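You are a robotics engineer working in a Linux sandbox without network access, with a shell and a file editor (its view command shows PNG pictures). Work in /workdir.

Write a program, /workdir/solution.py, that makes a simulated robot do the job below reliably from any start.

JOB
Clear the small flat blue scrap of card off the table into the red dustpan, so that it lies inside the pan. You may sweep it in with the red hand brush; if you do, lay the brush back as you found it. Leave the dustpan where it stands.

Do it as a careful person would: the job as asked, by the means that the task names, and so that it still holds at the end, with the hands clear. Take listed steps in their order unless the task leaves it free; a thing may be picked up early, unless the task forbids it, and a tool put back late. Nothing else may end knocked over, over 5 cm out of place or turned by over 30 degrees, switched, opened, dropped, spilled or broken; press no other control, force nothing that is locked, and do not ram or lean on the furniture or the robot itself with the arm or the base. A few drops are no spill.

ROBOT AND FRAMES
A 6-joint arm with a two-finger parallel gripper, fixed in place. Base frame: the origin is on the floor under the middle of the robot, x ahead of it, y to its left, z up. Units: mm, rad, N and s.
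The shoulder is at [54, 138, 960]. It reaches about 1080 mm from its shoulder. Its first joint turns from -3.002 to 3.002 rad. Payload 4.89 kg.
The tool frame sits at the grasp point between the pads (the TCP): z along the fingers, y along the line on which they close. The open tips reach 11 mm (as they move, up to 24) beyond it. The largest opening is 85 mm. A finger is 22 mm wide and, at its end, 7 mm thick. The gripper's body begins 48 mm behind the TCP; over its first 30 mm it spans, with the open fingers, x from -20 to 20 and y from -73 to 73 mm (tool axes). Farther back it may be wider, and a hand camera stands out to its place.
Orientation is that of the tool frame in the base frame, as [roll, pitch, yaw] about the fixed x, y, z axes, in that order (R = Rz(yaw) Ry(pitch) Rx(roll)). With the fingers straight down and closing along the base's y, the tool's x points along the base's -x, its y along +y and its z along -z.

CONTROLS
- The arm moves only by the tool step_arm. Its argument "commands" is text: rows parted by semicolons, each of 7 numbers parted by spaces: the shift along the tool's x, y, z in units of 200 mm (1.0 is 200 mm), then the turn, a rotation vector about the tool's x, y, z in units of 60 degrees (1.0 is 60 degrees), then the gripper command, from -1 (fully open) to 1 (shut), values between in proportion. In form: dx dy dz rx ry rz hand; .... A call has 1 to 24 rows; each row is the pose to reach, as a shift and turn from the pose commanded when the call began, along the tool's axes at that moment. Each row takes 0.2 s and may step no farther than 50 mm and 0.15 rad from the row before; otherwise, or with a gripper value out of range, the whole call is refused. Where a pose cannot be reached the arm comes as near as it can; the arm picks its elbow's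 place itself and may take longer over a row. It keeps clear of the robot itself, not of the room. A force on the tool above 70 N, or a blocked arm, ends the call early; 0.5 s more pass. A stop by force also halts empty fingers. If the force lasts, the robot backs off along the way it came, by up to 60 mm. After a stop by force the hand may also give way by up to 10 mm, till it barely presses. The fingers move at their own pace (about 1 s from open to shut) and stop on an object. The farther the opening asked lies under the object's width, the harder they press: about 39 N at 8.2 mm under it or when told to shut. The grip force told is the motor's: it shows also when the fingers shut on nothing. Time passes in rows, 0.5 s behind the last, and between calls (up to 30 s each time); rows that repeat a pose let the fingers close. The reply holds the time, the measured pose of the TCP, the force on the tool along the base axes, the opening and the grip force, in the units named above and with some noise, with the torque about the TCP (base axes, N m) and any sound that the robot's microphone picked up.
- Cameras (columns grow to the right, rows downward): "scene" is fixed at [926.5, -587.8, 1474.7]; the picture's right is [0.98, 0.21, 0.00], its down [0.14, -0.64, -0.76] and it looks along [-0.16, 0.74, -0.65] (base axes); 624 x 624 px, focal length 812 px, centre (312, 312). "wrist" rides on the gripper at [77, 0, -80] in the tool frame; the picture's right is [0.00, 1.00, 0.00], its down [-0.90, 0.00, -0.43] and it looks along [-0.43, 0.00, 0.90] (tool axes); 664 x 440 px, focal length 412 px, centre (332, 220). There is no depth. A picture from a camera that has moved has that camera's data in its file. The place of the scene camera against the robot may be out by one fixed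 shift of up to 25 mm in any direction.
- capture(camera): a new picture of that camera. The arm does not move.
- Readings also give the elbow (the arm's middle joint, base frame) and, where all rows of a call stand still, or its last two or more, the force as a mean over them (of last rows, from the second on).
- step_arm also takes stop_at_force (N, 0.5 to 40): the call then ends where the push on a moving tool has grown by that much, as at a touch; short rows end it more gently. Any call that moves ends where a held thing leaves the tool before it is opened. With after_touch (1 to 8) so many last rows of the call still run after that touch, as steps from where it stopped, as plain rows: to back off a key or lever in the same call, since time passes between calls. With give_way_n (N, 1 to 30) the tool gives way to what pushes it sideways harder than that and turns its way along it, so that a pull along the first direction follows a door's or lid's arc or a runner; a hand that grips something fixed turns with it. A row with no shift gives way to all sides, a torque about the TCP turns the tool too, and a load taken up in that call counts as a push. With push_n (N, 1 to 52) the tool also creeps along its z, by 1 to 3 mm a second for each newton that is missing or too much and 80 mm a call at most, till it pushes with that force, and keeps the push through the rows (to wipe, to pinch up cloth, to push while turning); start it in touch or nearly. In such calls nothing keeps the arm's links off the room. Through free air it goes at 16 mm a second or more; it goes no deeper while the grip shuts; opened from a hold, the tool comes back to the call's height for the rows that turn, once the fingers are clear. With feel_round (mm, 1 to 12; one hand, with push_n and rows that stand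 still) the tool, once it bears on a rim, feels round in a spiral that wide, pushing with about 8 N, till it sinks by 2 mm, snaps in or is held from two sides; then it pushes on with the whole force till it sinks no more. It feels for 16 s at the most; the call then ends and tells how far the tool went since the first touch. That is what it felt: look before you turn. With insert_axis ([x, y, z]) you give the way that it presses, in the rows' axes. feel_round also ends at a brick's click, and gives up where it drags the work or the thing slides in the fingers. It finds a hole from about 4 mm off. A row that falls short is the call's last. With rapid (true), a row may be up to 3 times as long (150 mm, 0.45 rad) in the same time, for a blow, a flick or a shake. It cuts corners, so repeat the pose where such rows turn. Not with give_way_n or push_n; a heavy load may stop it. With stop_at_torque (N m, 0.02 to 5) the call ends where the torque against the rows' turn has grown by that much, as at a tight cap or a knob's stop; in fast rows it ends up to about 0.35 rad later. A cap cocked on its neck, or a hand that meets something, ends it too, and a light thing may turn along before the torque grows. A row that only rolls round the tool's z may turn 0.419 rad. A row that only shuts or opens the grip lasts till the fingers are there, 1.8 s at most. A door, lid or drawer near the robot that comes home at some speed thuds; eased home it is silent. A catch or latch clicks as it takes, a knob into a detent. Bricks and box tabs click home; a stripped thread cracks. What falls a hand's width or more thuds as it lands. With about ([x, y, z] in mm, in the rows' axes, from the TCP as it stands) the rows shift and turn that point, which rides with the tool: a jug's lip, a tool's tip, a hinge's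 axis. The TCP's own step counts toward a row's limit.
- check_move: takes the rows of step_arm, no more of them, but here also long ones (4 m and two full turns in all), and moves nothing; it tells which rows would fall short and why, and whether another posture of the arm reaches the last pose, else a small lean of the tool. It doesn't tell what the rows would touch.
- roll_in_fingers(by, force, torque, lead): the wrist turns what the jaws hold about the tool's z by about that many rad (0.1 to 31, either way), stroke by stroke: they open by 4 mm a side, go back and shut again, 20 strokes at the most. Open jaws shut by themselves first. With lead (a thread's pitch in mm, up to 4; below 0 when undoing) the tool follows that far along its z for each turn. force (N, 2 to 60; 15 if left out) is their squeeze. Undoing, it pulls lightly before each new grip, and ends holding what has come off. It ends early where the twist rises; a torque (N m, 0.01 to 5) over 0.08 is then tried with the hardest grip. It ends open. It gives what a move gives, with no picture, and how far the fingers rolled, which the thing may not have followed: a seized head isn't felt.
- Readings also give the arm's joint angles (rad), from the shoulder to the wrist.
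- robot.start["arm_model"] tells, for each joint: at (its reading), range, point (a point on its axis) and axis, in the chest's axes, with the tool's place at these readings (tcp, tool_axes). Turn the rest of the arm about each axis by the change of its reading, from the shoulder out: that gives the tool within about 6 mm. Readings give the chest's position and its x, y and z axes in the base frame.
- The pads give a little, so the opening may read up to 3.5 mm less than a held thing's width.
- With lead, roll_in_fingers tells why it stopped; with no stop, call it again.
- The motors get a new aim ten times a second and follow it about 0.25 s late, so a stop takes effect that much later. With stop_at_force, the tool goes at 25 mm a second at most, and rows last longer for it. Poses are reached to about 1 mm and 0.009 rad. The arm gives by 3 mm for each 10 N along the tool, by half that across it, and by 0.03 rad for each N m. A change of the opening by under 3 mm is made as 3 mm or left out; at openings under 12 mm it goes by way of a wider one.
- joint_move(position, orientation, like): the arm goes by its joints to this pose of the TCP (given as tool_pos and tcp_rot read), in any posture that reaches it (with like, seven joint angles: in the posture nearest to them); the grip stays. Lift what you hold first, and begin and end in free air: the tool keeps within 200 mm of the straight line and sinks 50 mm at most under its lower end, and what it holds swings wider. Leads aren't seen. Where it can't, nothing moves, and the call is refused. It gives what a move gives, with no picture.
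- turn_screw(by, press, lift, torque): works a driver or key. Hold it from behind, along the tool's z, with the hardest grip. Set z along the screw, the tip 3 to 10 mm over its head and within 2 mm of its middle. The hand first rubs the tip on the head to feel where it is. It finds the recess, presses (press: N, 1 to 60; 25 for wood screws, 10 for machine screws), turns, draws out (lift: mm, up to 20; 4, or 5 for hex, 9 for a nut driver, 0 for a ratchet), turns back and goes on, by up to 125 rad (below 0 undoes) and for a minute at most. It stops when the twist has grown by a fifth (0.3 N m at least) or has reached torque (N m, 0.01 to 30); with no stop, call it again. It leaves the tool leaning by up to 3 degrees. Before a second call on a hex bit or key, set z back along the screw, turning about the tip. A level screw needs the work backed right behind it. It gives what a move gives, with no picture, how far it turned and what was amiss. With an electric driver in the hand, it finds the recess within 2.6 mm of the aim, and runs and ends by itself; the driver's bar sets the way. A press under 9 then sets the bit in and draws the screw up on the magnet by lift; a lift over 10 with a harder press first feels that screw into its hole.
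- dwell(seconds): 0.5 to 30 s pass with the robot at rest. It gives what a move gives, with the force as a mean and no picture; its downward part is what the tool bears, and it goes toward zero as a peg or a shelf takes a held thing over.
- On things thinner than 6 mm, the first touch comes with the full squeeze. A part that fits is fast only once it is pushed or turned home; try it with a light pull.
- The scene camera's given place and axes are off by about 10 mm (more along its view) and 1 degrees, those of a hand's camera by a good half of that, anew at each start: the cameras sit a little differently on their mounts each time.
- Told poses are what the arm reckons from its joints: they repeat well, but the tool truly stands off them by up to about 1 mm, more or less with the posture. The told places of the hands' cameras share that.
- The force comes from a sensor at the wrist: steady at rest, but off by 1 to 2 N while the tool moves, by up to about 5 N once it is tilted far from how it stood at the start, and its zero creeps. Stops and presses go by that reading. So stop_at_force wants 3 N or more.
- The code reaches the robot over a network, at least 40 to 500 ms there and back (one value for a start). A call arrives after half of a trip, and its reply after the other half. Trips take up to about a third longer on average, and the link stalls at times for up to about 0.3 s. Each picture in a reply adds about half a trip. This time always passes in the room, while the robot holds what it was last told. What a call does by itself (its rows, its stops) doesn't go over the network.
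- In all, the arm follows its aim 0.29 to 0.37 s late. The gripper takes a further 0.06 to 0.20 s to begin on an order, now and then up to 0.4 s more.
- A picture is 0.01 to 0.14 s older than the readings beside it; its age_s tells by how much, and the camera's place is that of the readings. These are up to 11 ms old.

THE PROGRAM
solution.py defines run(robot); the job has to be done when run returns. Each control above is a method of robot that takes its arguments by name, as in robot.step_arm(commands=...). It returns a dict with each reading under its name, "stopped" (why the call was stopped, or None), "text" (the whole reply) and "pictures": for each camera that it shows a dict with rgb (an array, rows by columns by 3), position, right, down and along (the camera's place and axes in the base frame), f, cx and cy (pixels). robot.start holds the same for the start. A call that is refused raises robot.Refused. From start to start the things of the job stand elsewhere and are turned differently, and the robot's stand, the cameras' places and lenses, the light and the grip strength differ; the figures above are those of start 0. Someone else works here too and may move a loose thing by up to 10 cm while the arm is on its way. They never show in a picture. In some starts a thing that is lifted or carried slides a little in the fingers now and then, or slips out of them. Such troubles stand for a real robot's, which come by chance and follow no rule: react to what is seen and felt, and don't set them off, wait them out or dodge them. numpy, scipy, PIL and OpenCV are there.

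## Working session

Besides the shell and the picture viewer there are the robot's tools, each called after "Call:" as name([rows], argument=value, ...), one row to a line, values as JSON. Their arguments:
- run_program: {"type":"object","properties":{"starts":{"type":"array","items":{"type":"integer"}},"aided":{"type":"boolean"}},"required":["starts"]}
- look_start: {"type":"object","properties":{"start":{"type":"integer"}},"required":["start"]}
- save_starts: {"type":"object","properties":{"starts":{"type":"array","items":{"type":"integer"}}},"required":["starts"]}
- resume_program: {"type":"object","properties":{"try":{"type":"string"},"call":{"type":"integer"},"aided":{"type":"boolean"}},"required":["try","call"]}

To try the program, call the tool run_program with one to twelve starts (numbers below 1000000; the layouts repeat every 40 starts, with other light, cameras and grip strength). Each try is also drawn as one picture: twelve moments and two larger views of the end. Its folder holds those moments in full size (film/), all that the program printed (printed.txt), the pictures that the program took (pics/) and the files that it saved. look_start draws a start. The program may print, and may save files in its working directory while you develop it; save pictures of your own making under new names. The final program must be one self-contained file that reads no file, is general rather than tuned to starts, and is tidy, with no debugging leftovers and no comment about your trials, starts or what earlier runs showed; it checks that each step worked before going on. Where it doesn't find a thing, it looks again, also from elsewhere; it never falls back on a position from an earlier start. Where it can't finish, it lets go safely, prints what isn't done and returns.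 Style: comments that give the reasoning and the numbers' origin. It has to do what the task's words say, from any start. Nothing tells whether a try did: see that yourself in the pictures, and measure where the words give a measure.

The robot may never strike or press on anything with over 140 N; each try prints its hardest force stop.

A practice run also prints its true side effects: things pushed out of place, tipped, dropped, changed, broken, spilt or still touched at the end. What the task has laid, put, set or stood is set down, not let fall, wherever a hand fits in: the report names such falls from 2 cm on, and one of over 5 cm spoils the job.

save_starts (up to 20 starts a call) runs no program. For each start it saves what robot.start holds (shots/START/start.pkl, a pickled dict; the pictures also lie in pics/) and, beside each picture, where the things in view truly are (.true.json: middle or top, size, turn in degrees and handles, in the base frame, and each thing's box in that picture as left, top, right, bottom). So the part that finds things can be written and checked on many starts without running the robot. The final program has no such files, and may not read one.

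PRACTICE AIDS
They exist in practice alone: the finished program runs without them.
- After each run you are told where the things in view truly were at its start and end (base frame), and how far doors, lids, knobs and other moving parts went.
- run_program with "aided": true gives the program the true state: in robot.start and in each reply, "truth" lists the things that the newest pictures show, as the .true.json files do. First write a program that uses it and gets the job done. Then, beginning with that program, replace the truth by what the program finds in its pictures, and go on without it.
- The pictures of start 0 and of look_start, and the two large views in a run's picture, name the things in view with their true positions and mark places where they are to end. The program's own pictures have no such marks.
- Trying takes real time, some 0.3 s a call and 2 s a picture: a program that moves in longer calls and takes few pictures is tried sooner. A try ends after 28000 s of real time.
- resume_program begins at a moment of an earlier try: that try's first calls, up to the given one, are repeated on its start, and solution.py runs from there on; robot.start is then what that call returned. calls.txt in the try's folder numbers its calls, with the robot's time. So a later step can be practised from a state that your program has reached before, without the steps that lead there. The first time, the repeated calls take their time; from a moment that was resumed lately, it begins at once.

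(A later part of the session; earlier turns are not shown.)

```bash
cd /workdir && sed -n 471,920p core.py
```

```text
        self.to_edge = distance_to((table == 0) & (top < 0))
        self.to_things = distance_to((self.heights > 0) | (top >= 0))

    def at(self, field, places):
        index = np.moveaxis((places - self.origin) / self.CELL, -1, 0)[:field.ndim]
        return ndimage.map_coordinates(field, index, order=1, mode="nearest")

    def nearest(self, spot):
        """The level vector from a spot to the nearest obstacle that the hand could meet."""
        offsets = self.origin[:2] + self.CELL * np.argwhere(self.heights > 30) - spot[:2]
        return np.r_[offsets[np.linalg.norm(offsets, axis=1).argmin()], 0]

    def room(self, poses, points):
        """Per pose, the least distance from these points of the hand to any obstacle."""
        places = carried(points, poses)
        above = np.maximum(places[..., 2] - self.origin[2] - self.HEIGHT, 0)
        return np.hypot(self.at(self.distance, places).clip(0), above).min(axis=1)

    def lift(self, poses, points):
        """Per pose, how far it must rise for these points of the hand to pass over everything."""
        places = carried(points, poses)
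        return (self.origin[2] + self.at(self.skyline, places) - places[..., 2]).max(axis=1)


def pinch_pose(scrap, yaw, tilt, opening, slope=0.0):
    """The pose with the fingertips on the ground, which may slope, on both sides of the scrap."""
    pose = np.r_[scrap[:3], yaw, tilt + slope]
    return shifted(pose, -axes(pose) @ pinch_point(tilt, opening))


def square_pinches(scrap, most_tilt):
    """Pinches that are square to the scrap's sides, as (pose, width held)."""
    for quarter, tilt in product(range(-3, 4), range(-most_tilt, most_tilt + 1, 6)):
        width = SCRAP_SIZE[0 if quarter % 2 else 1]
        yaw = wrapped(scrap[3], np.pi) + quarter * np.pi / 2
        yield pinch_pose(scrap, yaw, np.radians(tilt), width + GAP), width


def lip_pinches(scrap, pan):
    """Pinches along the lip: across its ramp, one finger would pass over the scrap's edge.

    However the scrap is turned, it either swings square or is held by two corners.
    """
    rise = np.interp(relative(scrap[:3], pan)[0], *LIP_SLOPE)
    for yaw in wrapped(pan[3], np.pi) + np.array([-np.pi, 0, np.pi]):
        width = np.abs(turn(yaw - scrap[3])[:, 1]) @ SCRAP_SIZE
        yield pinch_pose(scrap, yaw, 0, width + GAP, rise * np.cos(yaw - pan[3])), width


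def room_on_way_in(pose, opening, obstacles):
    """The room round the hand as it comes in along the fingers; -1 if the arm falls short."""
    way = [backed(pose, distance) for distance in (0, 25, 50, 90)]
    return obstacles.room(way, hand_points(opening)).min() if all(map(reachable, way)) else -1


def plan_pinch(pinches, pan, obstacles, least_room):
    """The best of these pinches from which the pan can be reached, or None.

    Upright and across the narrow side is best: leaning fingers hold the thin edge by
    a corner only, on which it can swivel and work loose.
    """
    options = []
    for pose, width in pinches:
        room = room_on_way_in(pose, width + GAP, obstacles)
        if room >= least_room:
            merit = min(room, 2 * ROOM) - 18 * abs(pose[4]) - 0.4 * width - 0.7 * abs(pose[3])
            options.append((merit, pose, width))
    for _, pose, width in sorted(options, key=lambda option: -option[0]):
        if plan_carry(pose, width, pan, obstacles) is not None:
            return pose, width
    return None


def plan_slide(scrap, obstacles):
    """How to draw the scrap into the open with shut fingers: (pose, shift) or None.

    Pressing on its top needs no room beside it and suits any yaw, so the hand can lean
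    away from a neighbour, or toward the robot to reach farther. With the camera uppermost
    it may lean by 36 degrees. A press on the middle holds best; one most of the way to the
    near rim serves where the rest of the scrap lies under something.
    """
    presses = []
    for yaw, tilt, share in product(np.radians(np.arange(-195, 196, 15)),
                                    np.radians([-36, -30, -24, -12, 0, 12, 24]), (0, 0.7)):
        ahead = turn(yaw)[:, 0]
        to_rim = 0.5 / np.abs(ahead @ turn(scrap[3]) / SCRAP_SIZE).max()
        spot = shifted(scrap, -np.sign(tilt) * share * to_rim * ahead)
        pose = pinch_pose(spot, yaw, tilt, SHUT)
        room = room_on_way_in(shifted(pose, SCRAP_SIZE[2] * UP), SHUT, obstacles)
        if room > 0:
            merit = min(room, 2 * ROOM) - 8 * abs(tilt) - 0.3 * abs(yaw) - share * room
            presses.append((merit, room, pose))
    presses.sort(key=lambda press: -press[0])

    def openness(spot):
        """The hand is 70 mm to each side, and upright it reaches 850 mm out."""
        return (min(obstacles.at(obstacles.to_things, spot[None])[0], 100)
                + 0.5 * min(obstacles.at(obstacles.to_edge, spot[None])[0], 45)
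                - 0.6 * max(np.hypot(*(spot - ARM_BASE)[:2]) - 850, 0))

    shifts = [turn(bearing) @ [length, 0, 0]
              for bearing in np.arange(24) * np.pi / 12 for length in (40, 70, 100, 140)]
    shifts.sort(key=lambda shift: 0.12 * np.linalg.norm(shift) - openness(scrap[:3] + shift))
    shares = np.linspace(0, 1, 12)[:, None]
    for shift in shifts:
        track = scrap[:3] + shares * shift
        # The scrap (21 mm to a corner) must stay clear, or at least get no nearer than it is.
        margins = [obstacles.at(field, track) for field in (obstacles.to_things, obstacles.to_edge)]
        if (openness(track[-1]) < openness(track[0]) + 5
                or any(margin.min() < min(margin[0] - 2, 30) for margin in margins)):
            continue
        for _, room, pose in presses[:12]:
            way = [shifted(pose, by + SCRAP_SIZE[2] * UP) for by in shares * shift]
            if (obstacles.room(way, hand_points(SHUT)).min() >= min(room - 1, ROOM)
                    and room_on_way_in(way[-1], SHUT, obstacles) > 0):
                return pose, shift
    return None


def plan_carry(pinch, width, pan, obstacles):
    """Poses from above the pinch to above the pan's floor, or None.

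    In case the scrap slips, it stays level, as low as the things below allow, and away from
    walls and the table's edge. The way is straight, or first lines up with the pan.
    """
    held = pinch_point(pinch[4], width)
    scrap_rim = held + 18 * DIRECTIONS @ axes(pinch)[:2]
    points = np.vstack([hand_points(width), scrap_rim])
    lengthwise = np.r_[turn(pan[3])[:, 0], 0, 0]
    margin = np.minimum(obstacles.to_edge, obstacles.distance[..., 0])
    best, least = None, np.inf
    for aside, swing, haste in product((0, -35, 35, -60, 60), (0, -0.5, 0.5, -1, 1, -1.5, 1.5),
                                       (1, 3, 6)):
        end = np.r_[placed([10, aside, 0], pan), pinch[3] + swing, pinch[4]]
        end = shifted(end, -axes(end) @ held)
        end[2] = pinch[2]
        if not reachable(backed(end, 70)) or obstacles.room([end], points)[0] < 1.5 * ROOM:
            continue
        # Sideways shift and turn are done `haste` times as early as the move along the pan.
        ahead = (end - pinch) @ lengthwise * lengthwise
        rest = end - pinch - ahead
        knee = pinch + rest + ahead / haste
        path = np.array(in_steps([pinch, knee, end], 12))
        heights = ndimage.maximum_filter1d(obstacles.lift(path, points).clip(LIFT), 3)
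        path[:, 2] += heights
        run = np.linalg.norm(np.diff(path[:, :2], axis=0, prepend=[pinch[:2]]), axis=1)
        brink = np.maximum(1 - obstacles.at(margin, path[:, :3]) / 60, 0)
        too_high = heights > PAN_WALL + SKIM + 1
        cost = run @ (heights * (1 + 2 * brink + 5 * too_high)) + 15 * abs(aside) + 400 * abs(swing)
        if cost < least and all(map(reachable, path)):
            best, least = path, cost
    return best


# ------------------------------------------------------------------ the arm

class Arm:
    """Moves to absolute poses and keeps the newest readings."""

    def __init__(self, robot):
        self.robot = robot
        self.reading = robot.start
        self.opening = FULL_OPEN

    def measured(self):
        return (np.array(self.reading["tool_pos"], float),
                Rotation.from_euler("xyz", self.reading["tcp_rot"]).as_matrix())

    def pose(self):
        place, tool = self.measured()
        joints = self.reading["joint angles"]
        rough = joints[0] - joints[-1]  # tells which way round the hand has been turned
        yaw = rough + wrapped(np.arctan2(-tool[0, 1], tool[1, 1]) - rough, 2 * np.pi)
        return np.r_[place, yaw, np.arctan2(-tool[2, 0], -tool[2, 2])]

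    def holding(self):
        """The jaws stop at the opening asked, so they press only on something between them."""
        return self.reading["grasp_force"] > 3 and self.reading["grip_width"] > 12

    def _step(self, rows, **options):
        grip = 1 - 2 * self.opening / FULL_OPEN
        text = ";".join(" ".join(f"{value:.5f}" for value in (*row, grip)) for row in rows)
        self.reading = self.robot.step_arm(commands=text, **options)
        return self.reading["stopped"]

    def grip(self, opening):
        self.opening = opening
        self._step([np.zeros(6)])

    def follow(self, path, stride=30.0, **options):
        """Go through these poses in straight lines. Returns why it stopped early, or None."""
        steps = in_steps([self.pose(), *path], stride)[1:]
        for first in range(0, len(steps), 24):
            place, tool = self.measured()
            rows = [np.r_[(step[:3] - place) @ tool / 200,
                          Rotation.from_matrix(tool.T @ axes(step)).as_rotvec() / (np.pi / 3)]
                    for step in steps[first:first + 24]]
            stopped = self._step(rows, **options)
            if stopped:
                return stopped
        return None

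    def move(self, *path, **options):
        stopped = self.follow(path, **options)
        if stopped or np.linalg.norm((self.pose() - path[-1])[:3]) > 6:
            raise Setback(f"a move did not arrive ({stopped})")

    def touch_down(self, depth):
        """Sink by at most `depth`, in short rows for a gentle stop. True if it touched."""
        target = shifted(self.pose(), -depth * UP)
        return bool(self.follow([target], stride=1.5, stop_at_force=TOUCH))

    def swing(self, pose):
        """Go by the joints, high over the table: on a straight line, a turn of the leaning
        hand would pass out of reach."""
        like = list(self.robot.start["joint angles"])
        like[0], like[-1], _ = map(float, posture(pose))
        self.reading = self.robot.joint_move(
            position=pose[:3].tolist(), like=like,
            orientation=Rotation.from_matrix(axes(pose)).as_euler("xyz").tolist())
        if np.linalg.norm((self.pose() - pose)[:3]) > 10:
            raise Setback(f"the arm did not arrive ({self.reading['stopped']})")


# ------------------------------------------------------------------ the job

class Job:
    def __init__(self, robot):
        self.robot = robot
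        self.arm = Arm(robot)
        self.mount = np.zeros(6)
        self.fingers = None    # their mask in the wrist picture, once it is calibrated
        self.scene = None      # the scene picture from the time of the last survey
        self.entry = None      # while the hand is down among the things, its opening on entry
        self.slides = self.misses = 0

    def look(self, camera="wrist"):
        picture = self.robot.capture(camera=camera)["pictures"][camera]
        return View(picture, self.mount) if camera == "wrist" else View(picture)

    def look_out(self, bearing):
        """A wide view of the table: hand upright, as far out as it gets at this height."""
        self.arm.swing(np.r_[ARM_BASE + turn(bearing) @ [740, 0, 220], bearing, 0])
        return self.look()

    def look_down(self, spot):
        """A view from as nearly straight above a spot as the arm's reach allows."""
        def cost(pose):
            return np.linalg.norm(pulled_in(pose) - pose) + 10 * abs(pose[3] - self.arm.pose()[3])

        poses = [viewing_pose(spot, yaw, 0) for yaw in np.radians(np.arange(-180, 181, 15))]
        self.arm.swing(next(filter(reachable, map(pulled_in, sorted(poses, key=cost)))))
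        return self.look()

    def look_round(self, spots):
        """Views of these spots from above, then at 45 degrees, which reach under a handle."""
        yield from map(self.look_down, spots)
        for yaw, spot in product((0, 1, -1, 2, -2), spots):
            pose = pulled_in(viewing_pose(spot, yaw, np.pi / 4))
            if reachable(pose):
                self.arm.swing(pose)
                yield self.look()

    def search(self):
        """Look along the table, ever more widely, till scrap and pan have both been seen."""
        views = []
        side = np.sign(self.arm.pose()[1]) or 1
        for bearings in ((15, 0, -15), (-35, 35), (55, -55)):
            views += [self.look_out(side * np.radians(bearing)) for bearing in bearings]
            if self.fingers is None:
                calibration = calibrate(views, *self.arm.measured())
                if calibration is None:
                    continue
                self.mount, self.fingers = calibration
                for view in views:
                    view.correct(self.mount)
            scrap = next((found for found in map(find_scrap, views) if found is not None), None)
            if scrap is None:
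                scrap = self.search_hidden(views)
            pan = None if scrap is None else find_pan(views, self.fingers, scrap[2])
            if pan is not None:
                return views, scrap, pan
        raise Setback("the scrap and the dustpan were not both found")

    def search_hidden(self, views):
        """Brush and pan may hide the scrap from the robot's side: look from elsewhere, first
        where the scene camera shows it, then along the far end of the arm's reach."""
        hint = find_scrap(self.look("scene"))
        spots = [] if hint is None else [hint]
        spots += [ARM_BASE + turn(bearing) @ [950, 0, -100] for bearing in (0.4, 0, -0.4)]
        for view in self.look_round(spots):
            views.append(view)
            scrap = find_scrap(view)
            if scrap is not None:
                return scrap
        return None

    def survey(self):
        """Where scrap and pan are now, and the views that show it."""
        self.scene = self.look("scene")
        views, rough, pan = self.search()
        for view in self.look_round([np.r_[rough[:2], pan[2]]]):
            views.append(view)
            scrap = find_scrap(view, pan[2], 3)  # the pan tells the table's height to 3 mm
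            if scrap is not None:
                # On the lip, millimetres count: in one picture, the camera's errors cancel.
                close = find_pan([view], self.fingers, pan[2]) if by_lip(scrap, pan) else None
                return views, scrap, pan if close is None else close
        raise Setback("the scrap is no longer where it was seen")

    def map_obstacles(self, views, scrap, pan):
        """Seen from one side only, a neighbour seems to tower over the scrap: if there is one
        within the hand's span, look from beyond it as well."""
        obstacles = Obstacles(views, self.fingers, scrap, pan)
        toward = obstacles.nearest(scrap)
        distance = np.linalg.norm(toward)
        if distance > 130:
            return obstacles
        beyond = scrap[:3] + toward * (1 + 90 / max(distance, 1))
        return Obstacles(views + [self.look_down(beyond)], self.fingers, scrap, pan)

    def check_unmoved(self):
        """Someone may shift the pan or the brush. The fixed camera then shows red where wood
        was, or the reverse; the arm passing in front is neither colour, but for its glints."""
        now = self.look("scene")
        changed = (now.red & self.scene.wood) | (now.wood & self.scene.red)
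        if opened(changed, 7).sum() > 600:  # the pan shifted by 2 cm would make about 2000
            raise Setback("the dustpan or the brush has been moved")

    def aim(self, scrap, pose, height_spread):
        """Find the scrap again from here; returns it and the pose, moved along with it."""
        view = self.look()
        seen = find_scrap(view, scrap[2], height_spread)
        if seen is None:
            if view.sample(view.blue, placed(0.6 * SCRAP_CORNERS, scrap)).any():
                return scrap, pose  # still there, but partly hidden: the last fit stands
            raise Setback("the scrap is not in front of the fingers")
        twist = wrapped(seen[3] - scrap[3], np.pi)
        if np.linalg.norm((seen - scrap)[:2]) > 12 or abs(twist) > 0.2:
            raise Setback("the scrap has been moved")
        place = seen[:3] + turn(twist) @ (pose[:3] - scrap[:3])
        return seen, np.r_[place, pose[3] + twist, pose[4]]

    def approach(self, scrap, pose, opening, last_look):
        """Come in along the fingers, aiming twice on the way; the nearer, the better."""
        # A joint move may sink by 50 mm, so it ends well above everything.
        self.arm.swing(pulled_in(backed(pose, 200)))
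        self.arm.grip(opening)
        self.entry = opening
        self.arm.move(backed(pose, 90))
        scrap, pose = self.aim(scrap, pose, 3)
        self.check_unmoved()
        self.arm.move(backed(pose, last_look), stride=15)
        return self.aim(scrap, pose, 3)

    def slide(self, scrap, pose, shift):
        """Press on the scrap and draw it along. The next survey shows whether it followed."""
        arm = self.arm
        # From nearer than this, the shut fingers would hide the scrap.
        scrap, pose = self.approach(scrap, pose, SHUT, last_look=60)
        arm.move(backed(pose, 25), shifted(pose, 14 * UP), stride=8, stop_at_force=2 * TOUCH)
        if not arm.touch_down(20):
            raise Setback("the fingers did not meet the scrap")
        self.slides += 1
        # The tips grip the card little better than the table does: it follows only slowly.
        pressed = shifted(arm.pose(), -PRESS * UP)
        arm.follow([pressed, shifted(pressed, shift)], stride=4, stop_at_force=30)

    def pick(self, scrap, pinch, width):
        """Pinch the scrap. Returns the hand's pose then, and the table's height as felt."""
        arm, opening = self.arm, width + GAP
        scrap, pinch = self.approach(scrap, pinch, opening, last_look=35)

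        # The edge to be gripped is 4 mm high, so the table's height is felt, not estimated.
        arm.move(shifted(pinch, 12 * UP), stride=8, stop_at_force=2 * TOUCH)
        for _ in range(3):
            if not arm.touch_down(30):
                raise Setback("the fingers did not meet the table")
            higher = (arm.pose()[2] - pinch[2]) * UP
            scrap, pinch = self.aim(shifted(scrap, higher), shifted(pinch, higher), 0.7)
            along, across, _ = (pinch - arm.pose())[:3] @ turn(pinch[3])
            if abs(along) < 4 and abs(across) < 3 and abs(pinch[3] - arm.pose()[3]) < 0.08:
                break
            arm.move(shifted(arm.pose(), 8 * UP), shifted(pinch, 8 * UP), stride=5)
        else:
            raise Setback("the fingers did not come down beside the scrap")

        # Shut by the jaws' least steps till they hold. The tips reach farther as they shut,
        # so the hand rises by that much. After a miss they graze the ground, with up to 3 N.
        landed = shifted(arm.pose(), -min(0.5 * self.misses, 1) * UP)
        for span in np.arange(width, SCRAP_SIZE[1] - 5, -3):
            arm.follow([shifted(landed, (tip_length(span) - tip_length(opening)) * UP)])
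            arm.grip(span - SQUEEZE)
            if arm.reading["grasp_force"] > 10:
                return arm.pose(), scrap[2]
        self.misses += 1
        raise Setback("the pinch missed")

    def carry(self, path, pan):
        """Lift and follow the path, with a look at the pan before the hand gets to it."""
        near_pan = np.linalg.norm(path[:, :2] - pan[:2], axis=1) < 250  # short of its handle
        entry = max(int(near_pan.argmax()), 1)
        for leg, stride in ((path[:1], 6), (path[1:entry], 15), (path[entry:], 15)):
            if len(leg):
                self.arm.move(*leg, stride=stride)
                if not self.arm.holding():
                    raise Setback("the scrap slipped out")
                self.check_unmoved()

    def set_down(self):
        """Lower the scrap till it bears, then take the load off it."""
        arm = self.arm
        if not any(arm.touch_down(33) or not arm.holding() for _ in range(4)):
            raise Setback("nothing was felt under the scrap")
        arm.follow([shifted(arm.pose(), 0.5 * UP)])

    def withdraw(self):
        """Set down what is held, let go, back out along the fingers and open them fully."""
        arm = self.arm
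        if self.entry is None:
            return
        if arm.holding():
            self.set_down()
        arm.grip(self.entry)
        start = shifted(arm.pose(), 8 * UP)  # first up and off the scrap
        way = [start, *(pulled_in(backed(start, distance)) for distance in (60, 130, 200))]
        if arm.follow(way):  # lifting off a pressed scrap ends the call, as if it had dropped
            arm.move(*(pose for pose in way if pose[2] > arm.pose()[2] - 1))
        self.entry = None
        arm.grip(FULL_OPEN)

    def scrap_lies_in(self, pan):
        """Judge scrap and pan in one new picture from above."""
        view = self.look_down(pan)
        pan = find_pan([view], self.fingers, pan[2])
        if pan is None:
            return False
        scrap = find_scrap(view, pan[2] + PAN_FLOOR, 3)
        return scrap is not None and in_pan(scrap, pan)

    def attempt(self):
        """One round from a new survey. True if the scrap is then seen inside the pan."""
        views, scrap, pan = self.survey()
        if in_pan(scrap, pan):
            return True
        obstacles = self.map_obstacles(views, scrap, pan)
        steady = lip_pinches(scrap, pan) if by_lip(scrap, pan) else square_pinches(scrap, 0)
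        pinch = plan_pinch(steady, pan, obstacles, least_room=10)
        if pinch is None:
            # Beyond 24 degrees the camera would near the table.
```

```bash
cd /workdir && sed -n 920,960p core.py; cat tail.py; cat runs/030_start214/printed.txt; ls runs/030_start214/pics | head -80; sed -n 1,110p runs/030_start214/calls.txt | cut -c1-120
```

```text
            # Beyond 24 degrees the camera would near the table.
            pinch = plan_pinch(square_pinches(scrap, 24), pan, obstacles, least_room=4)
            # That leaning pinch is for when sliding doesn't help, or would drag the pan along.
            on_pan = np.any(pan_profile(placed(SCRAP_CORNERS, scrap), pan)[1] == 0)
            slide = None if on_pan or (pinch and self.slides > 3) else plan_slide(scrap, obstacles)
            if slide is not None:
                print("Drawing the scrap into the open first.")
                self.slide(scrap, *slide)
                return False
        if pinch is None:
            raise Setback("there is no room for the hand at the scrap")
        pose, table = self.pick(scrap, *pinch)
        obstacles.origin[2] = pan[2] = table
        path = plan_carry(pose, pinch[1], pan, obstacles)
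        if path is None:
            raise Setback("there is no clear way to the pan")
        self.carry(path, pan)
        self.withdraw()
        return self.scrap_lies_in(pan)


def run(robot):
    job = Job(robot)
    for _ in range(ATTEMPTS):
        try:
            job.withdraw()
            if job.attempt():
                print("Done: the scrap lies inside the dustpan.")
                return
        except (Setback, robot.Refused) as reason:
            print(f"Setback: {reason}.")
    try:
        job.withdraw()
    except (Setback, robot.Refused) as reason:
        print(f"The hand could not be drawn back: {reason}.")
    print("Not done: the scrap could not be put into the dustpan.")


# DEV
import pickle as _pk
def _log(*a):
    with open('log.txt','a') as f, np.printoptions(precision=1,suppress=True,linewidth=200): print(*a,file=f)
def _wrap(cls,name,fn):
    old=getattr(cls,name)
    def new(self,*a,**k):
        r=old(self,*a,**k); fn(self,a,r); return r
    setattr(cls,name,new)
_d=lambda p: np.r_[p[:3],np.degrees(p[3:])]
_wrap(Job,'survey',lambda s,a,r:_log('t',s.arm.reading['time_s'],'scrap',_d(r[1]),'pan',_d(r[2]),'mount',s.mount[:3]))
_n=[0]
_oi=Obstacles.__init__
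def _init(s,views,fingers,scrap,pan):
    _oi(s,views,fingers,scrap,pan); _n[0]+=1
    _pk.dump(([(v.told_place,v.place,v.axes) for v in views],fingers,scrap.copy(),pan.copy()),open('obst%d.pkl'%_n[0],'wb'))
Obstacles.__init__=_init
_op=plan_pinch
def plan_pinch(scrap,pan,ob,**k):
    r=_op(scrap,pan,ob,**k); _log(' pinch',r and (np.degrees(r[0][3:]),int(r[1]),'room %.0f'%room_on_way_in(r[0],r[1]+GAP,ob))); return r
_os=plan_slide
def plan_slide(scrap,ob):
    r=_os(scrap,ob); _log(' slide',r and (np.degrees(r[0][3:]),r[1],'room %.0f'%room_on_way_in(shifted(r[0],4*UP),SHUT,ob))); return r
_wrap(Job,'slide',lambda s,a,r:_log(' slid',_d(s.arm.pose()),s.arm.reading['force']))
_wrap(Job,'aim',lambda s,a,r:_log('  aim',_d(r[0]),'off',_d(r[1]-s.arm.pose())))
_wrap(Job,'pick',lambda s,a,r:_log(' picked t',s.arm.reading['time_s'],_d(r[0]),s.arm.reading['grip_width'],s.arm.reading['grasp_force'],s.arm.reading['force']))
_oc=Job.carry
def _carry(s,path,pan):
    _log(' carry to',_d(path[-1]),'lift max %.0f'%(path[:,2].max()-s.arm.pose()[2])); return _oc(s,path,pan)
Job.carry=_carry
_wrap(Job,'set_down',lambda s,a,r:_log(' set t',s.arm.reading['time_s'],_d(s.arm.pose())))
_wrap(Arm,'grip',lambda s,a,r:_log('  grip',a,s.reading['grip_width'],s.reading['grasp_force']))
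_wrap(Arm,'follow',lambda s,a,r:(s.opening<SCRAP_SIZE[0] and s.opening>10) and _log('  held',s.reading['time_s'],s.reading['grip_width'],s.reading['grasp_force'],r and r[:45]))
Setback: a move did not arrive (stopped in row 10: the held thing left the tool; the commanded pose is now the measured one).
Setback: the scrap has been moved.
Setback: a move did not arrive (stopped in row 20: the held thing left the tool; the commanded pose is now the measured one).
Setback: there is no room for the hand at the scrap.
Setback: there is no room for the hand at the scrap.
Setback: there is no room for the hand at the scrap.
Setback: there is no room for the hand at the scrap.
Setback: there is no room for the hand at the scrap.
Setback: the scrap and the dustpan were not both found.
Setback: the scrap and the dustpan were not both found.
Setback: there is no room for the hand at the scrap.
Setback: there is no room for the hand at the scrap.
Not done: the scrap could not be put into the dustpan.
000_scene.json
000_scene.png
000_wrist.json
000_wrist.png
001_scene.json
001_scene.png
003_wrist.json
003_wrist.png
005_wrist.json
005_wrist.png
008_wrist.json
008_wrist.png
010_wrist.json
010_wrist.png
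013_wrist.json
013_wrist.png
018_wrist.json
018_wrist.png
019_scene.json
019_scene.png
021_wrist.json
021_wrist.png
025_wrist.json
025_wrist.png
030_scene.json
030_scene.png
036_scene.json
036_scene.png
038_wrist.json
038_wrist.png
040_wrist.json
040_wrist.png
043_wrist.json
043_wrist.png
045_wrist.json
045_wrist.png
048_wrist.json
048_wrist.png
053_wrist.json
053_wrist.png
054_scene.json
054_scene.png
056_wrist.json
056_wrist.png
061_scene.json
061_scene.png
063_wrist.json
063_wrist.png
065_wrist.json
065_wrist.png
068_wrist.json
068_wrist.png
070_wrist.json
070_wrist.png
073_wrist.json
073_wrist.png
078_wrist.json
078_wrist.png
079_scene.json
079_scene.png
081_wrist.json
081_wrist.png
085_wrist.json
085_wrist.png
089_scene.json
089_scene.png
091_scene.json
091_scene.png
097_scene.json
097_scene.png
099_wrist.json
099_wrist.png
101_wrist.json
101_wrist.png
104_wrist.json
104_wrist.png
105_scene.json
105_scene.png
107_wrist.json
107_wrist.png
1 0.1 s capture
2 2.3 s joint_move
3 2.5 s capture
4 4.1 s joint_move
5 4.3 s capture
6 5.9 s joint_move
7 6.1 s capture
8 8.6 s joint_move
9 8.8 s capture
10 11.8 s joint_move
11 12.0 s capture
12 16.6 s joint_move
13 18.5 s step_arm
14 20.2 s step_arm
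15 20.5 s capture
16 20.8 s capture
17 22.7 s step_arm
18 22.9 s capture
19 24.9 s step_arm
20 28.0 s step_arm
21 28.3 s capture
22 29.5 s step_arm
23 31.2 s step_arm
24 33.6 s step_arm
25 33.8 s capture
26 36.6 s step_arm
27 38.1 s step_arm
28 41.1 s step_arm
29 42.8 s step_arm
30 43.0 s capture
31 44.6 s joint_move
32 44.9 s capture
33 46.4 s joint_move
34 46.7 s capture
35 48.2 s joint_move
36 48.4 s capture
37 51.4 s joint_move
38 51.7 s capture
39 54.7 s joint_move
40 54.9 s capture
41 60.0 s joint_move
42 61.7 s step_arm
43 63.5 s step_arm
44 63.8 s capture
45 64.1 s capture
46 66.0 s step_arm
47 66.2 s capture
48 67.5 s step_arm
49 70.4 s step_arm
50 72.5 s step_arm
51 72.8 s capture
52 74.5 s joint_move
53 74.7 s capture
54 76.3 s joint_move
55 76.5 s capture
56 78.0 s joint_move
57 78.3 s capture
58 81.8 s joint_move
59 82.1 s capture
60 84.1 s joint_move
61 84.3 s capture
62 88.2 s joint_move
63 90.1 s step_arm
64 91.8 s step_arm
65 92.1 s capture
66 92.5 s capture
67 94.3 s step_arm
68 94.6 s capture
69 96.5 s step_arm
70 99.7 s step_arm
71 99.9 s capture
72 101.2 s step_arm
73 102.9 s step_arm
74 104.5 s step_arm
75 104.7 s capture
76 106.4 s step_arm
77 106.6 s capture
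78 111.4 s step_arm
79 113.0 s step_arm
80 115.7 s step_arm
81 117.6 s step_arm
82 117.8 s capture
83 119.9 s joint_move
84 120.2 s capture
85 122.7 s joint_move
86 122.9 s capture
87 124.6 s joint_move
88 124.8 s capture
89 125.2 s capture
90 130.5 s joint_move
91 130.8 s capture
92 132.5 s joint_move
93 132.8 s capture
94 134.5 s joint_move
95 134.7 s capture
96 138.4 s joint_move
97 138.6 s capture
98 141.5 s joint_move
99 141.7 s capture
100 143.6 s joint_move
101 143.9 s capture
102 146.9 s joint_move
103 147.1 s capture
104 149.1 s joint_move
105 149.3 s capture
106 151.1 s joint_move
107 151.3 s capture
108 156.5 s joint_move
109 156.8 s capture
110 158.5 s joint_move
```

```bash
cd /workdir && awk 'length>100' core.py | wc -l; python -m pyflakes core.py 2>&1 | head; python - <<'E'
import re,ast
src=open('core.py').read()
t=ast.parse(src)
names=[]
for n in ast.walk(t):
    if isinstance(n,(ast.FunctionDef,ast.ClassDef)): names.append(n.name)
for n in t.body:
    if isinstance(n,ast.Assign):
        for x in ast.walk(n.targets[0]):
            if isinstance(x,ast.Name): names.append(x.id)
for nm in names:
    c=len(re.findall(r'\b'+nm+r'\b',src))
    if c<2: print('unused',nm)
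E
cmp <(cat core.py tail.py) solution.py && echo same; ls runs | sed 's/.*start//' | sort -n | uniq | tr '\n' ' '
```

```text
0
python3.13: No module named pyflakes
same
0 1 2 4 5 7 8 9 11 13 14 18 19 22 23 27 28 41 42 43 44 45 46 47 50 51 52 58 59 60 65 66 69 82 88 91 98 121 122 124 125 127 128 129 131 133 134 138 139 143 145 146 147 149 164 174 178 200 201 203 204 205 206 208 209 210 212 213 214 215 216 217 218 220 221 223 224 225 226 227 228 
```

Call:
run_program(starts=[242,243,244,246,247,248,250,251,255,256,257,259])

```text
start 242: the program ran to its end; ended at 50 s after 38 calls; force stops 0; side effects: none; picture: runs/031_start242/film.png
truly, at the start (base frame, mm): mosquito mat middle [750.0, 155.0, 862.0], turned -158.0 degrees; dustpan top [850.0, -120.0, 865.0], turned 90.0 degrees
truly, at the end (base frame, mm): mosquito mat middle [848.0, -110.0, 866.0], turned -158.0 degrees; dustpan top [850.0, -120.0, 865.0], turned 90.0 degrees; dustpan middle [850.0, -158.0, 892.0], turned 90.0 degrees; slice of bread middle [1083.0, -114.0, 873.0]; bread basket middle [1085.0, -170.0, 897.0], turned -90.0 degrees; egg middle [1070.0, 44.0, 885.0], turned 1.0 degrees; egg middle [1070.0, 90.0, 885.0], turned 1.0 degrees; slice of bread middle [1082.0, -227.0, 873.0]; egg tray middle [1070.0, 90.0, 871.0], turned -90.0 degrees; egg middle [1070.0, 136.0, 885.0], turned -1.0 degrees; blue mug middle [1053.0, 236.0, 906.0], turned -130.0 degrees
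truly, parts that move: nutcracker lever turns from -100 (shut) to 6 (open) degrees: -100 at the start, -100 to -100 on the way, -100 at the end
Done: the scrap lies inside the dustpan.

start 243: the program ran to its end; ended at 54 s after 36 calls; force stops 0; side effects: none; picture: runs/031_start243/film.png
truly, at the start (base frame, mm): mosquito mat middle [846.0, 225.0, 862.0], turned -88.0 degrees; dustpan top [900.0, -70.0, 865.0], turned 90.0 degrees
truly, at the end (base frame, mm): mosquito mat middle [898.0, -63.0, 866.0], turned -88.0 degrees; dustpan top [900.0, -70.0, 865.0], turned 90.0 degrees; dustpan middle [900.0, -108.0, 892.0], turned 90.0 degrees; bread basket middle [1135.0, -120.0, 897.0], turned -90.0 degrees; slice of bread middle [1133.0, -64.0, 873.0]; slice of bread middle [1132.0, -177.0, 873.0]
Done: the scrap lies inside the dustpan.

start 244: the program ran to its end; ended at 108 s after 56 calls; force stops 0; side effects: none; picture: runs/031_start244/film.png
truly, at the start (base frame, mm): mosquito mat middle [802.0, 207.0, 862.0], turned -24.0 degrees; dustpan top [892.0, -32.0, 865.0], turned -85.0 degrees
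truly, at the end (base frame, mm): mosquito mat middle [831.0, -50.0, 866.0], turned -85.0 degrees; dustpan top [892.0, -32.0, 865.0], turned -85.0 degrees; dustpan middle [889.0, 5.0, 892.0], turned -85.0 degrees; bread basket middle [1135.0, -70.0, 897.0], turned -90.0 degrees; slice of bread middle [1133.0, -14.0, 873.0]; egg middle [1120.0, 144.0, 885.0], turned 1.0 degrees; slice of bread middle [1132.0, -127.0, 873.0]; egg middle [1120.0, 190.0, 885.0], turned 1.0 degrees; egg tray middle [1120.0, 190.0, 871.0], turned -90.0 degrees
truly, parts that move: nutcracker lever turns from -100 (shut) to 6 (open) degrees: -100 at the start, -100 to -100 on the way, -100 at the end
Setback: the scrap is not in front of the fingers.
Done: the scrap lies inside the dustpan.

start 246: the program ran to its end; ended at 200 s after 148 calls; force stops 0; side effects: none; picture: runs/031_start246/film.png
truly, at the start (base frame, mm): mosquito mat middle [915.0, 233.0, 862.0], turned 130.0 degrees; dustpan top [850.0, -70.0, 865.0], turned 90.0 degrees; dustpan middle [850.0, -108.0, 892.0], turned 90.0 degrees
truly, at the end (base frame, mm): mosquito mat middle [850.0, -63.0, 866.0], turned 93.0 degrees; dustpan top [850.0, -70.0, 865.0], turned 90.0 degrees; dustpan middle [850.0, -108.0, 892.0], turned 90.0 degrees; bread basket middle [1085.0, -120.0, 897.0], turned -90.0 degrees; slice of bread middle [1083.0, -64.0, 873.0]; slice of bread middle [1082.0, -177.0, 873.0]; egg middle [1070.0, 94.0, 885.0], turned 1.0 degrees; egg middle [1070.0, 140.0, 885.0], turned 1.0 degrees; egg tray middle [1070.0, 140.0, 871.0], turned -90.0 degrees; egg middle [1070.0, 186.0, 885.0], turned -1.0 degrees
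truly, parts that move: nutcracker lever turns from -100 (shut) to 6 (open) degrees: -100 at the start, -100 to -100 on the way, -100 at the end; toaster browning dial turns from 0 (shut) to 250 (open) degrees: 100 at the start, 100 to 100 on the way, 100 at the end
Drawing the scrap into the open first.
Drawing the scrap into the open first.
Setback: a move did not arrive (stopped in row 12: the held thing left the tool; the commanded pose is now the measured one).
Setback: a move did not arrive (stopped in row 3: the held thing left the tool; the commanded pose is now the measured one).
Done: the scrap lies inside the dustpan.

start 247: the program ran to its end; ended at 99 s after 61 calls; force stops 0; side effects: none; picture: runs/031_start247/film.png
truly, at the start (base frame, mm): mosquito mat middle [848.0, 317.0, 862.0], turned 13.0 degrees; dustpan top [900.0, -120.0, 865.0], turned 90.0 degrees
truly, at the end (base frame, mm): mosquito mat middle [900.0, -108.0, 866.0], turned 14.0 degrees; dustpan top [900.0, -120.0, 865.0], turned 90.0 degrees; dustpan middle [900.0, -158.0, 892.0], turned 90.0 degrees; slice of bread middle [1133.0, -114.0, 873.0]; bread basket middle [1135.0, -170.0, 897.0], turned -90.0 degrees; egg middle [1120.0, 44.0, 885.0], turned 1.0 degrees; egg middle [1120.0, 90.0, 885.0], turned 1.0 degrees; slice of bread middle [1132.0, -227.0, 873.0]; egg tray middle [1120.0, 90.0, 871.0], turned -90.0 degrees; blue mug middle [1103.0, 236.0, 906.0], turned -130.0 degrees
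Drawing the scrap into the open first.
Done: the scrap lies inside the dustpan.

start 248: the program ran to its end; ended at 113 s after 62 calls; force stops 0; side effects: none; picture: runs/031_start248/film.png
truly, at the start (base frame, mm): mosquito mat middle [856.0, 381.0, 862.0], turned -124.0 degrees; dustpan top [890.0, -166.0, 865.0], turned -93.0 degrees
truly, at the end (base frame, mm): mosquito mat middle [826.0, -174.0, 866.0], turned 177.0 degrees; dustpan top [890.0, -166.0, 865.0], turned -93.0 degrees; dustpan middle [892.0, -128.0, 892.0], turned -93.0 degrees; bread basket middle [1135.0, -120.0, 897.0], turned -90.0 degrees; slice of bread middle [1132.0, -177.0, 873.0]; slice of bread middle [1133.0, -64.0, 873.0]; egg middle [1120.0, 94.0, 885.0], turned 1.0 degrees; egg middle [1120.0, 140.0, 885.0], turned 1.0 degrees; egg tray middle [1120.0, 140.0, 871.0], turned -90.0 degrees; egg middle [1120.0, 186.0, 885.0], turned -1.0 degrees
truly, parts that move: nutcracker lever turns from -100 (shut) to 6 (open) degrees: -100 at the start, -100 to -100 on the way, -100 at the end
Drawing the scrap into the open first.
Done: the scrap lies inside the dustpan.

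start 250: the program ran to its end; ended at 91 s after 56 calls; force stops 0; side effects: none; picture: runs/031_start250/film.png
truly, at the start (base frame, mm): mosquito mat middle [954.0, 174.0, 862.0], turned -84.0 degrees; dustpan top [950.0, -70.0, 865.0], turned 90.0 degrees
truly, at the end (base frame, mm): mosquito mat middle [911.0, -64.0, 866.0], turned -84.0 degrees; dustpan top [950.0, -70.0, 865.0], turned 90.0 degrees; dustpan middle [950.0, -108.0, 892.0], turned 90.0 degrees; bread basket middle [1185.0, -120.0, 897.0], turned -90.0 degrees; slice of bread middle [1183.0, -64.0, 873.0]; slice of bread middle [1182.0, -177.0, 873.0]
truly, parts that move: nutcracker lever turns from -100 (shut) to 6 (open) degrees: -100 at the start, -100 to -100 on the way, -100 at the end
Drawing the scrap into the open first.
Done: the scrap lies inside the dustpan.

start 251: the program ran to its end; ended at 65 s after 51 calls; force stops 0; side effects: none; picture: runs/031_start251/film.png
truly, at the start (base frame, mm): mosquito mat middle [790.0, 100.0, 862.0], turned 82.0 degrees; dustpan top [893.0, -139.0, 865.0], turned 87.0 degrees
truly, at the end (base frame, mm): mosquito mat middle [888.0, -128.0, 866.0], turned 85.0 degrees; dustpan top [893.0, -139.0, 865.0], turned 87.0 degrees; dustpan middle [891.0, -177.0, 892.0], turned 87.0 degrees; bread basket middle [1135.0, -120.0, 897.0], turned -90.0 degrees; slice of bread middle [1133.0, -64.0, 873.0]; slice of bread middle [1132.0, -177.0, 873.0]
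truly, parts that move: nutcracker lever turns from -100 (shut) to 6 (open) degrees: -100 at the start, -100 to -100 on the way, -100 at the end
Setback: the scrap has been moved.
Done: the scrap lies inside the dustpan.

start 255: the program ran to its end; ended at 59 s after 36 calls; force stops 0; side effects: none; picture: runs/031_start255/film.png
truly, at the start (base frame, mm): mosquito mat middle [911.0, 146.0, 862.0], turned -60.0 degrees; dustpan top [850.0, -70.0, 865.0], turned 90.0 degrees
truly, at the end (base frame, mm): mosquito mat middle [846.0, -61.0, 866.0], turned -59.0 degrees; dustpan top [850.0, -70.0, 865.0], turned 90.0 degrees; dustpan middle [850.0, -108.0, 892.0], turned 90.0 degrees; bread basket middle [1085.0, -120.0, 897.0], turned -90.0 degrees; slice of bread middle [1083.0, -64.0, 873.0]; slice of bread middle [1082.0, -177.0, 873.0]; nutcracker lever middle [1070.0, -356.0, 1070.0], turned to -100.0 degrees (shut -100.0, open 6.0); egg middle [1070.0, 94.0, 885.0], turned 1.0 degrees; egg tray middle [1070.0, 140.0, 871.0], turned -90.0 degrees
truly, parts that move: nutcracker lever turns from -100 (shut) to 6 (open) degrees: -100 at the start, -100 to -100 on the way, -100 at the end; toaster browning dial turns from 0 (shut) to 250 (open) degrees: 100 at the start, 100 to 100 on the way, 100 at the end; toaster cancel button slides from 0 (shut) to 2 (open) mm: -0 at the start, -0 to -0 on the way, -0 at the end
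Done: the scrap lies inside the dustpan.

start 256: the program ran to its end; ended at 54 s after 36 calls; force stops 0; side effects: none; picture: runs/031_start256/film.png
truly, at the start (base frame, mm): mosquito mat middle [879.0, 243.0, 862.0], turned -79.0 degrees; dustpan top [900.0, -70.0, 865.0], turned 90.0 degrees
truly, at the end (base frame, mm): mosquito mat middle [898.0, -57.0, 866.0], turned -78.0 degrees; dustpan top [900.0, -70.0, 865.0], turned 90.0 degrees; dustpan middle [900.0, -108.0, 892.0], turned 90.0 degrees; slice of bread middle [1133.0, -64.0, 873.0]; bread basket middle [1135.0, -120.0, 897.0], turned -90.0 degrees; egg middle [1120.0, 94.0, 885.0], turned 1.0 degrees; egg middle [1120.0, 140.0, 885.0], turned 1.0 degrees; slice of bread middle [1132.0, -177.0, 873.0]; egg tray middle [1120.0, 140.0, 871.0], turned -90.0 degrees; egg middle [1120.0, 186.0, 885.0], turned -1.0 degrees; blue mug middle [1103.0, 286.0, 906.0], turned -130.0 degrees
truly, parts that move: coffee mill crank turns from 0 (shut) to 360 (open) degrees: -0.6 at the start, -0.6 to -0.6 on the way, -0.6 at the end
Done: the scrap lies inside the dustpan.

start 257: the program ran to its end; ended at 101 s after 62 calls; force stops 0; side effects: none; picture: runs/031_start257/film.png
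truly, at the start (base frame, mm): mosquito mat middle [892.0, 277.0, 862.0], turned -34.0 degrees; dustpan top [900.0, -70.0, 865.0], turned 90.0 degrees; dustpan middle [900.0, -108.0, 892.0], turned 90.0 degrees
truly, at the end (base frame, mm): mosquito mat middle [897.0, -61.0, 866.0], turned -33.0 degrees; dustpan top [900.0, -70.0, 865.0], turned 90.0 degrees; dustpan middle [900.0, -108.0, 892.0], turned 90.0 degrees; bread basket middle [1135.0, -120.0, 897.0], turned -90.0 degrees; slice of bread middle [1133.0, -64.0, 873.0]; slice of bread middle [1132.0, -177.0, 873.0]; egg middle [1120.0, 94.0, 885.0], turned 1.0 degrees; egg middle [1120.0, 140.0, 885.0], turned 1.0 degrees; egg tray middle [1120.0, 140.0, 871.0], turned -90.0 degrees; egg middle [1120.0, 186.0, 885.0], turned -1.0 degrees
truly, parts that move: nutcracker lever turns from -100 (shut) to 6 (open) degrees: -100 at the start, -100 to -100 on the way, -100 at the end; egg boiler switch turns from -7 (shut) to 7 (open) degrees: -7 at the start, -7 to -7 on the way, -7 at the end
Drawing the scrap into the open first.
Done: the scrap lies inside the dustpan.

start 259: the program ran to its end; ended at 109 s after 61 calls; force stops 0; side effects: none; picture: runs/031_start259/film.png
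truly, at the start (base frame, mm): mosquito mat middle [966.0, 103.0, 862.0], turned 87.0 degrees; dustpan top [900.0, -70.0, 865.0], turned 90.0 degrees
truly, at the end (base frame, mm): mosquito mat middle [899.0, -65.0, 866.0], turned 86.0 degrees; dustpan top [900.0, -70.0, 865.0], turned 90.0 degrees; dustpan middle [900.0, -108.0, 892.0], turned 90.0 degrees; slice of bread middle [1133.0, -64.0, 873.0]; bread basket middle [1135.0, -120.0, 897.0], turned -90.0 degrees; egg middle [1120.0, 94.0, 885.0], turned 1.0 degrees; slice of bread middle [1132.0, -177.0, 873.0]; egg middle [1120.0, 140.0, 885.0], turned 1.0 degrees; egg tray middle [1120.0, 140.0, 871.0], turned -90.0 degrees
truly, parts that move: nutcracker lever turns from -100 (shut) to 6 (open) degrees: -100 at the start, -100 to -100 on the way, -100 at the end
Drawing the scrap into the open first.
Done: the scrap lies inside the dustpan.
```

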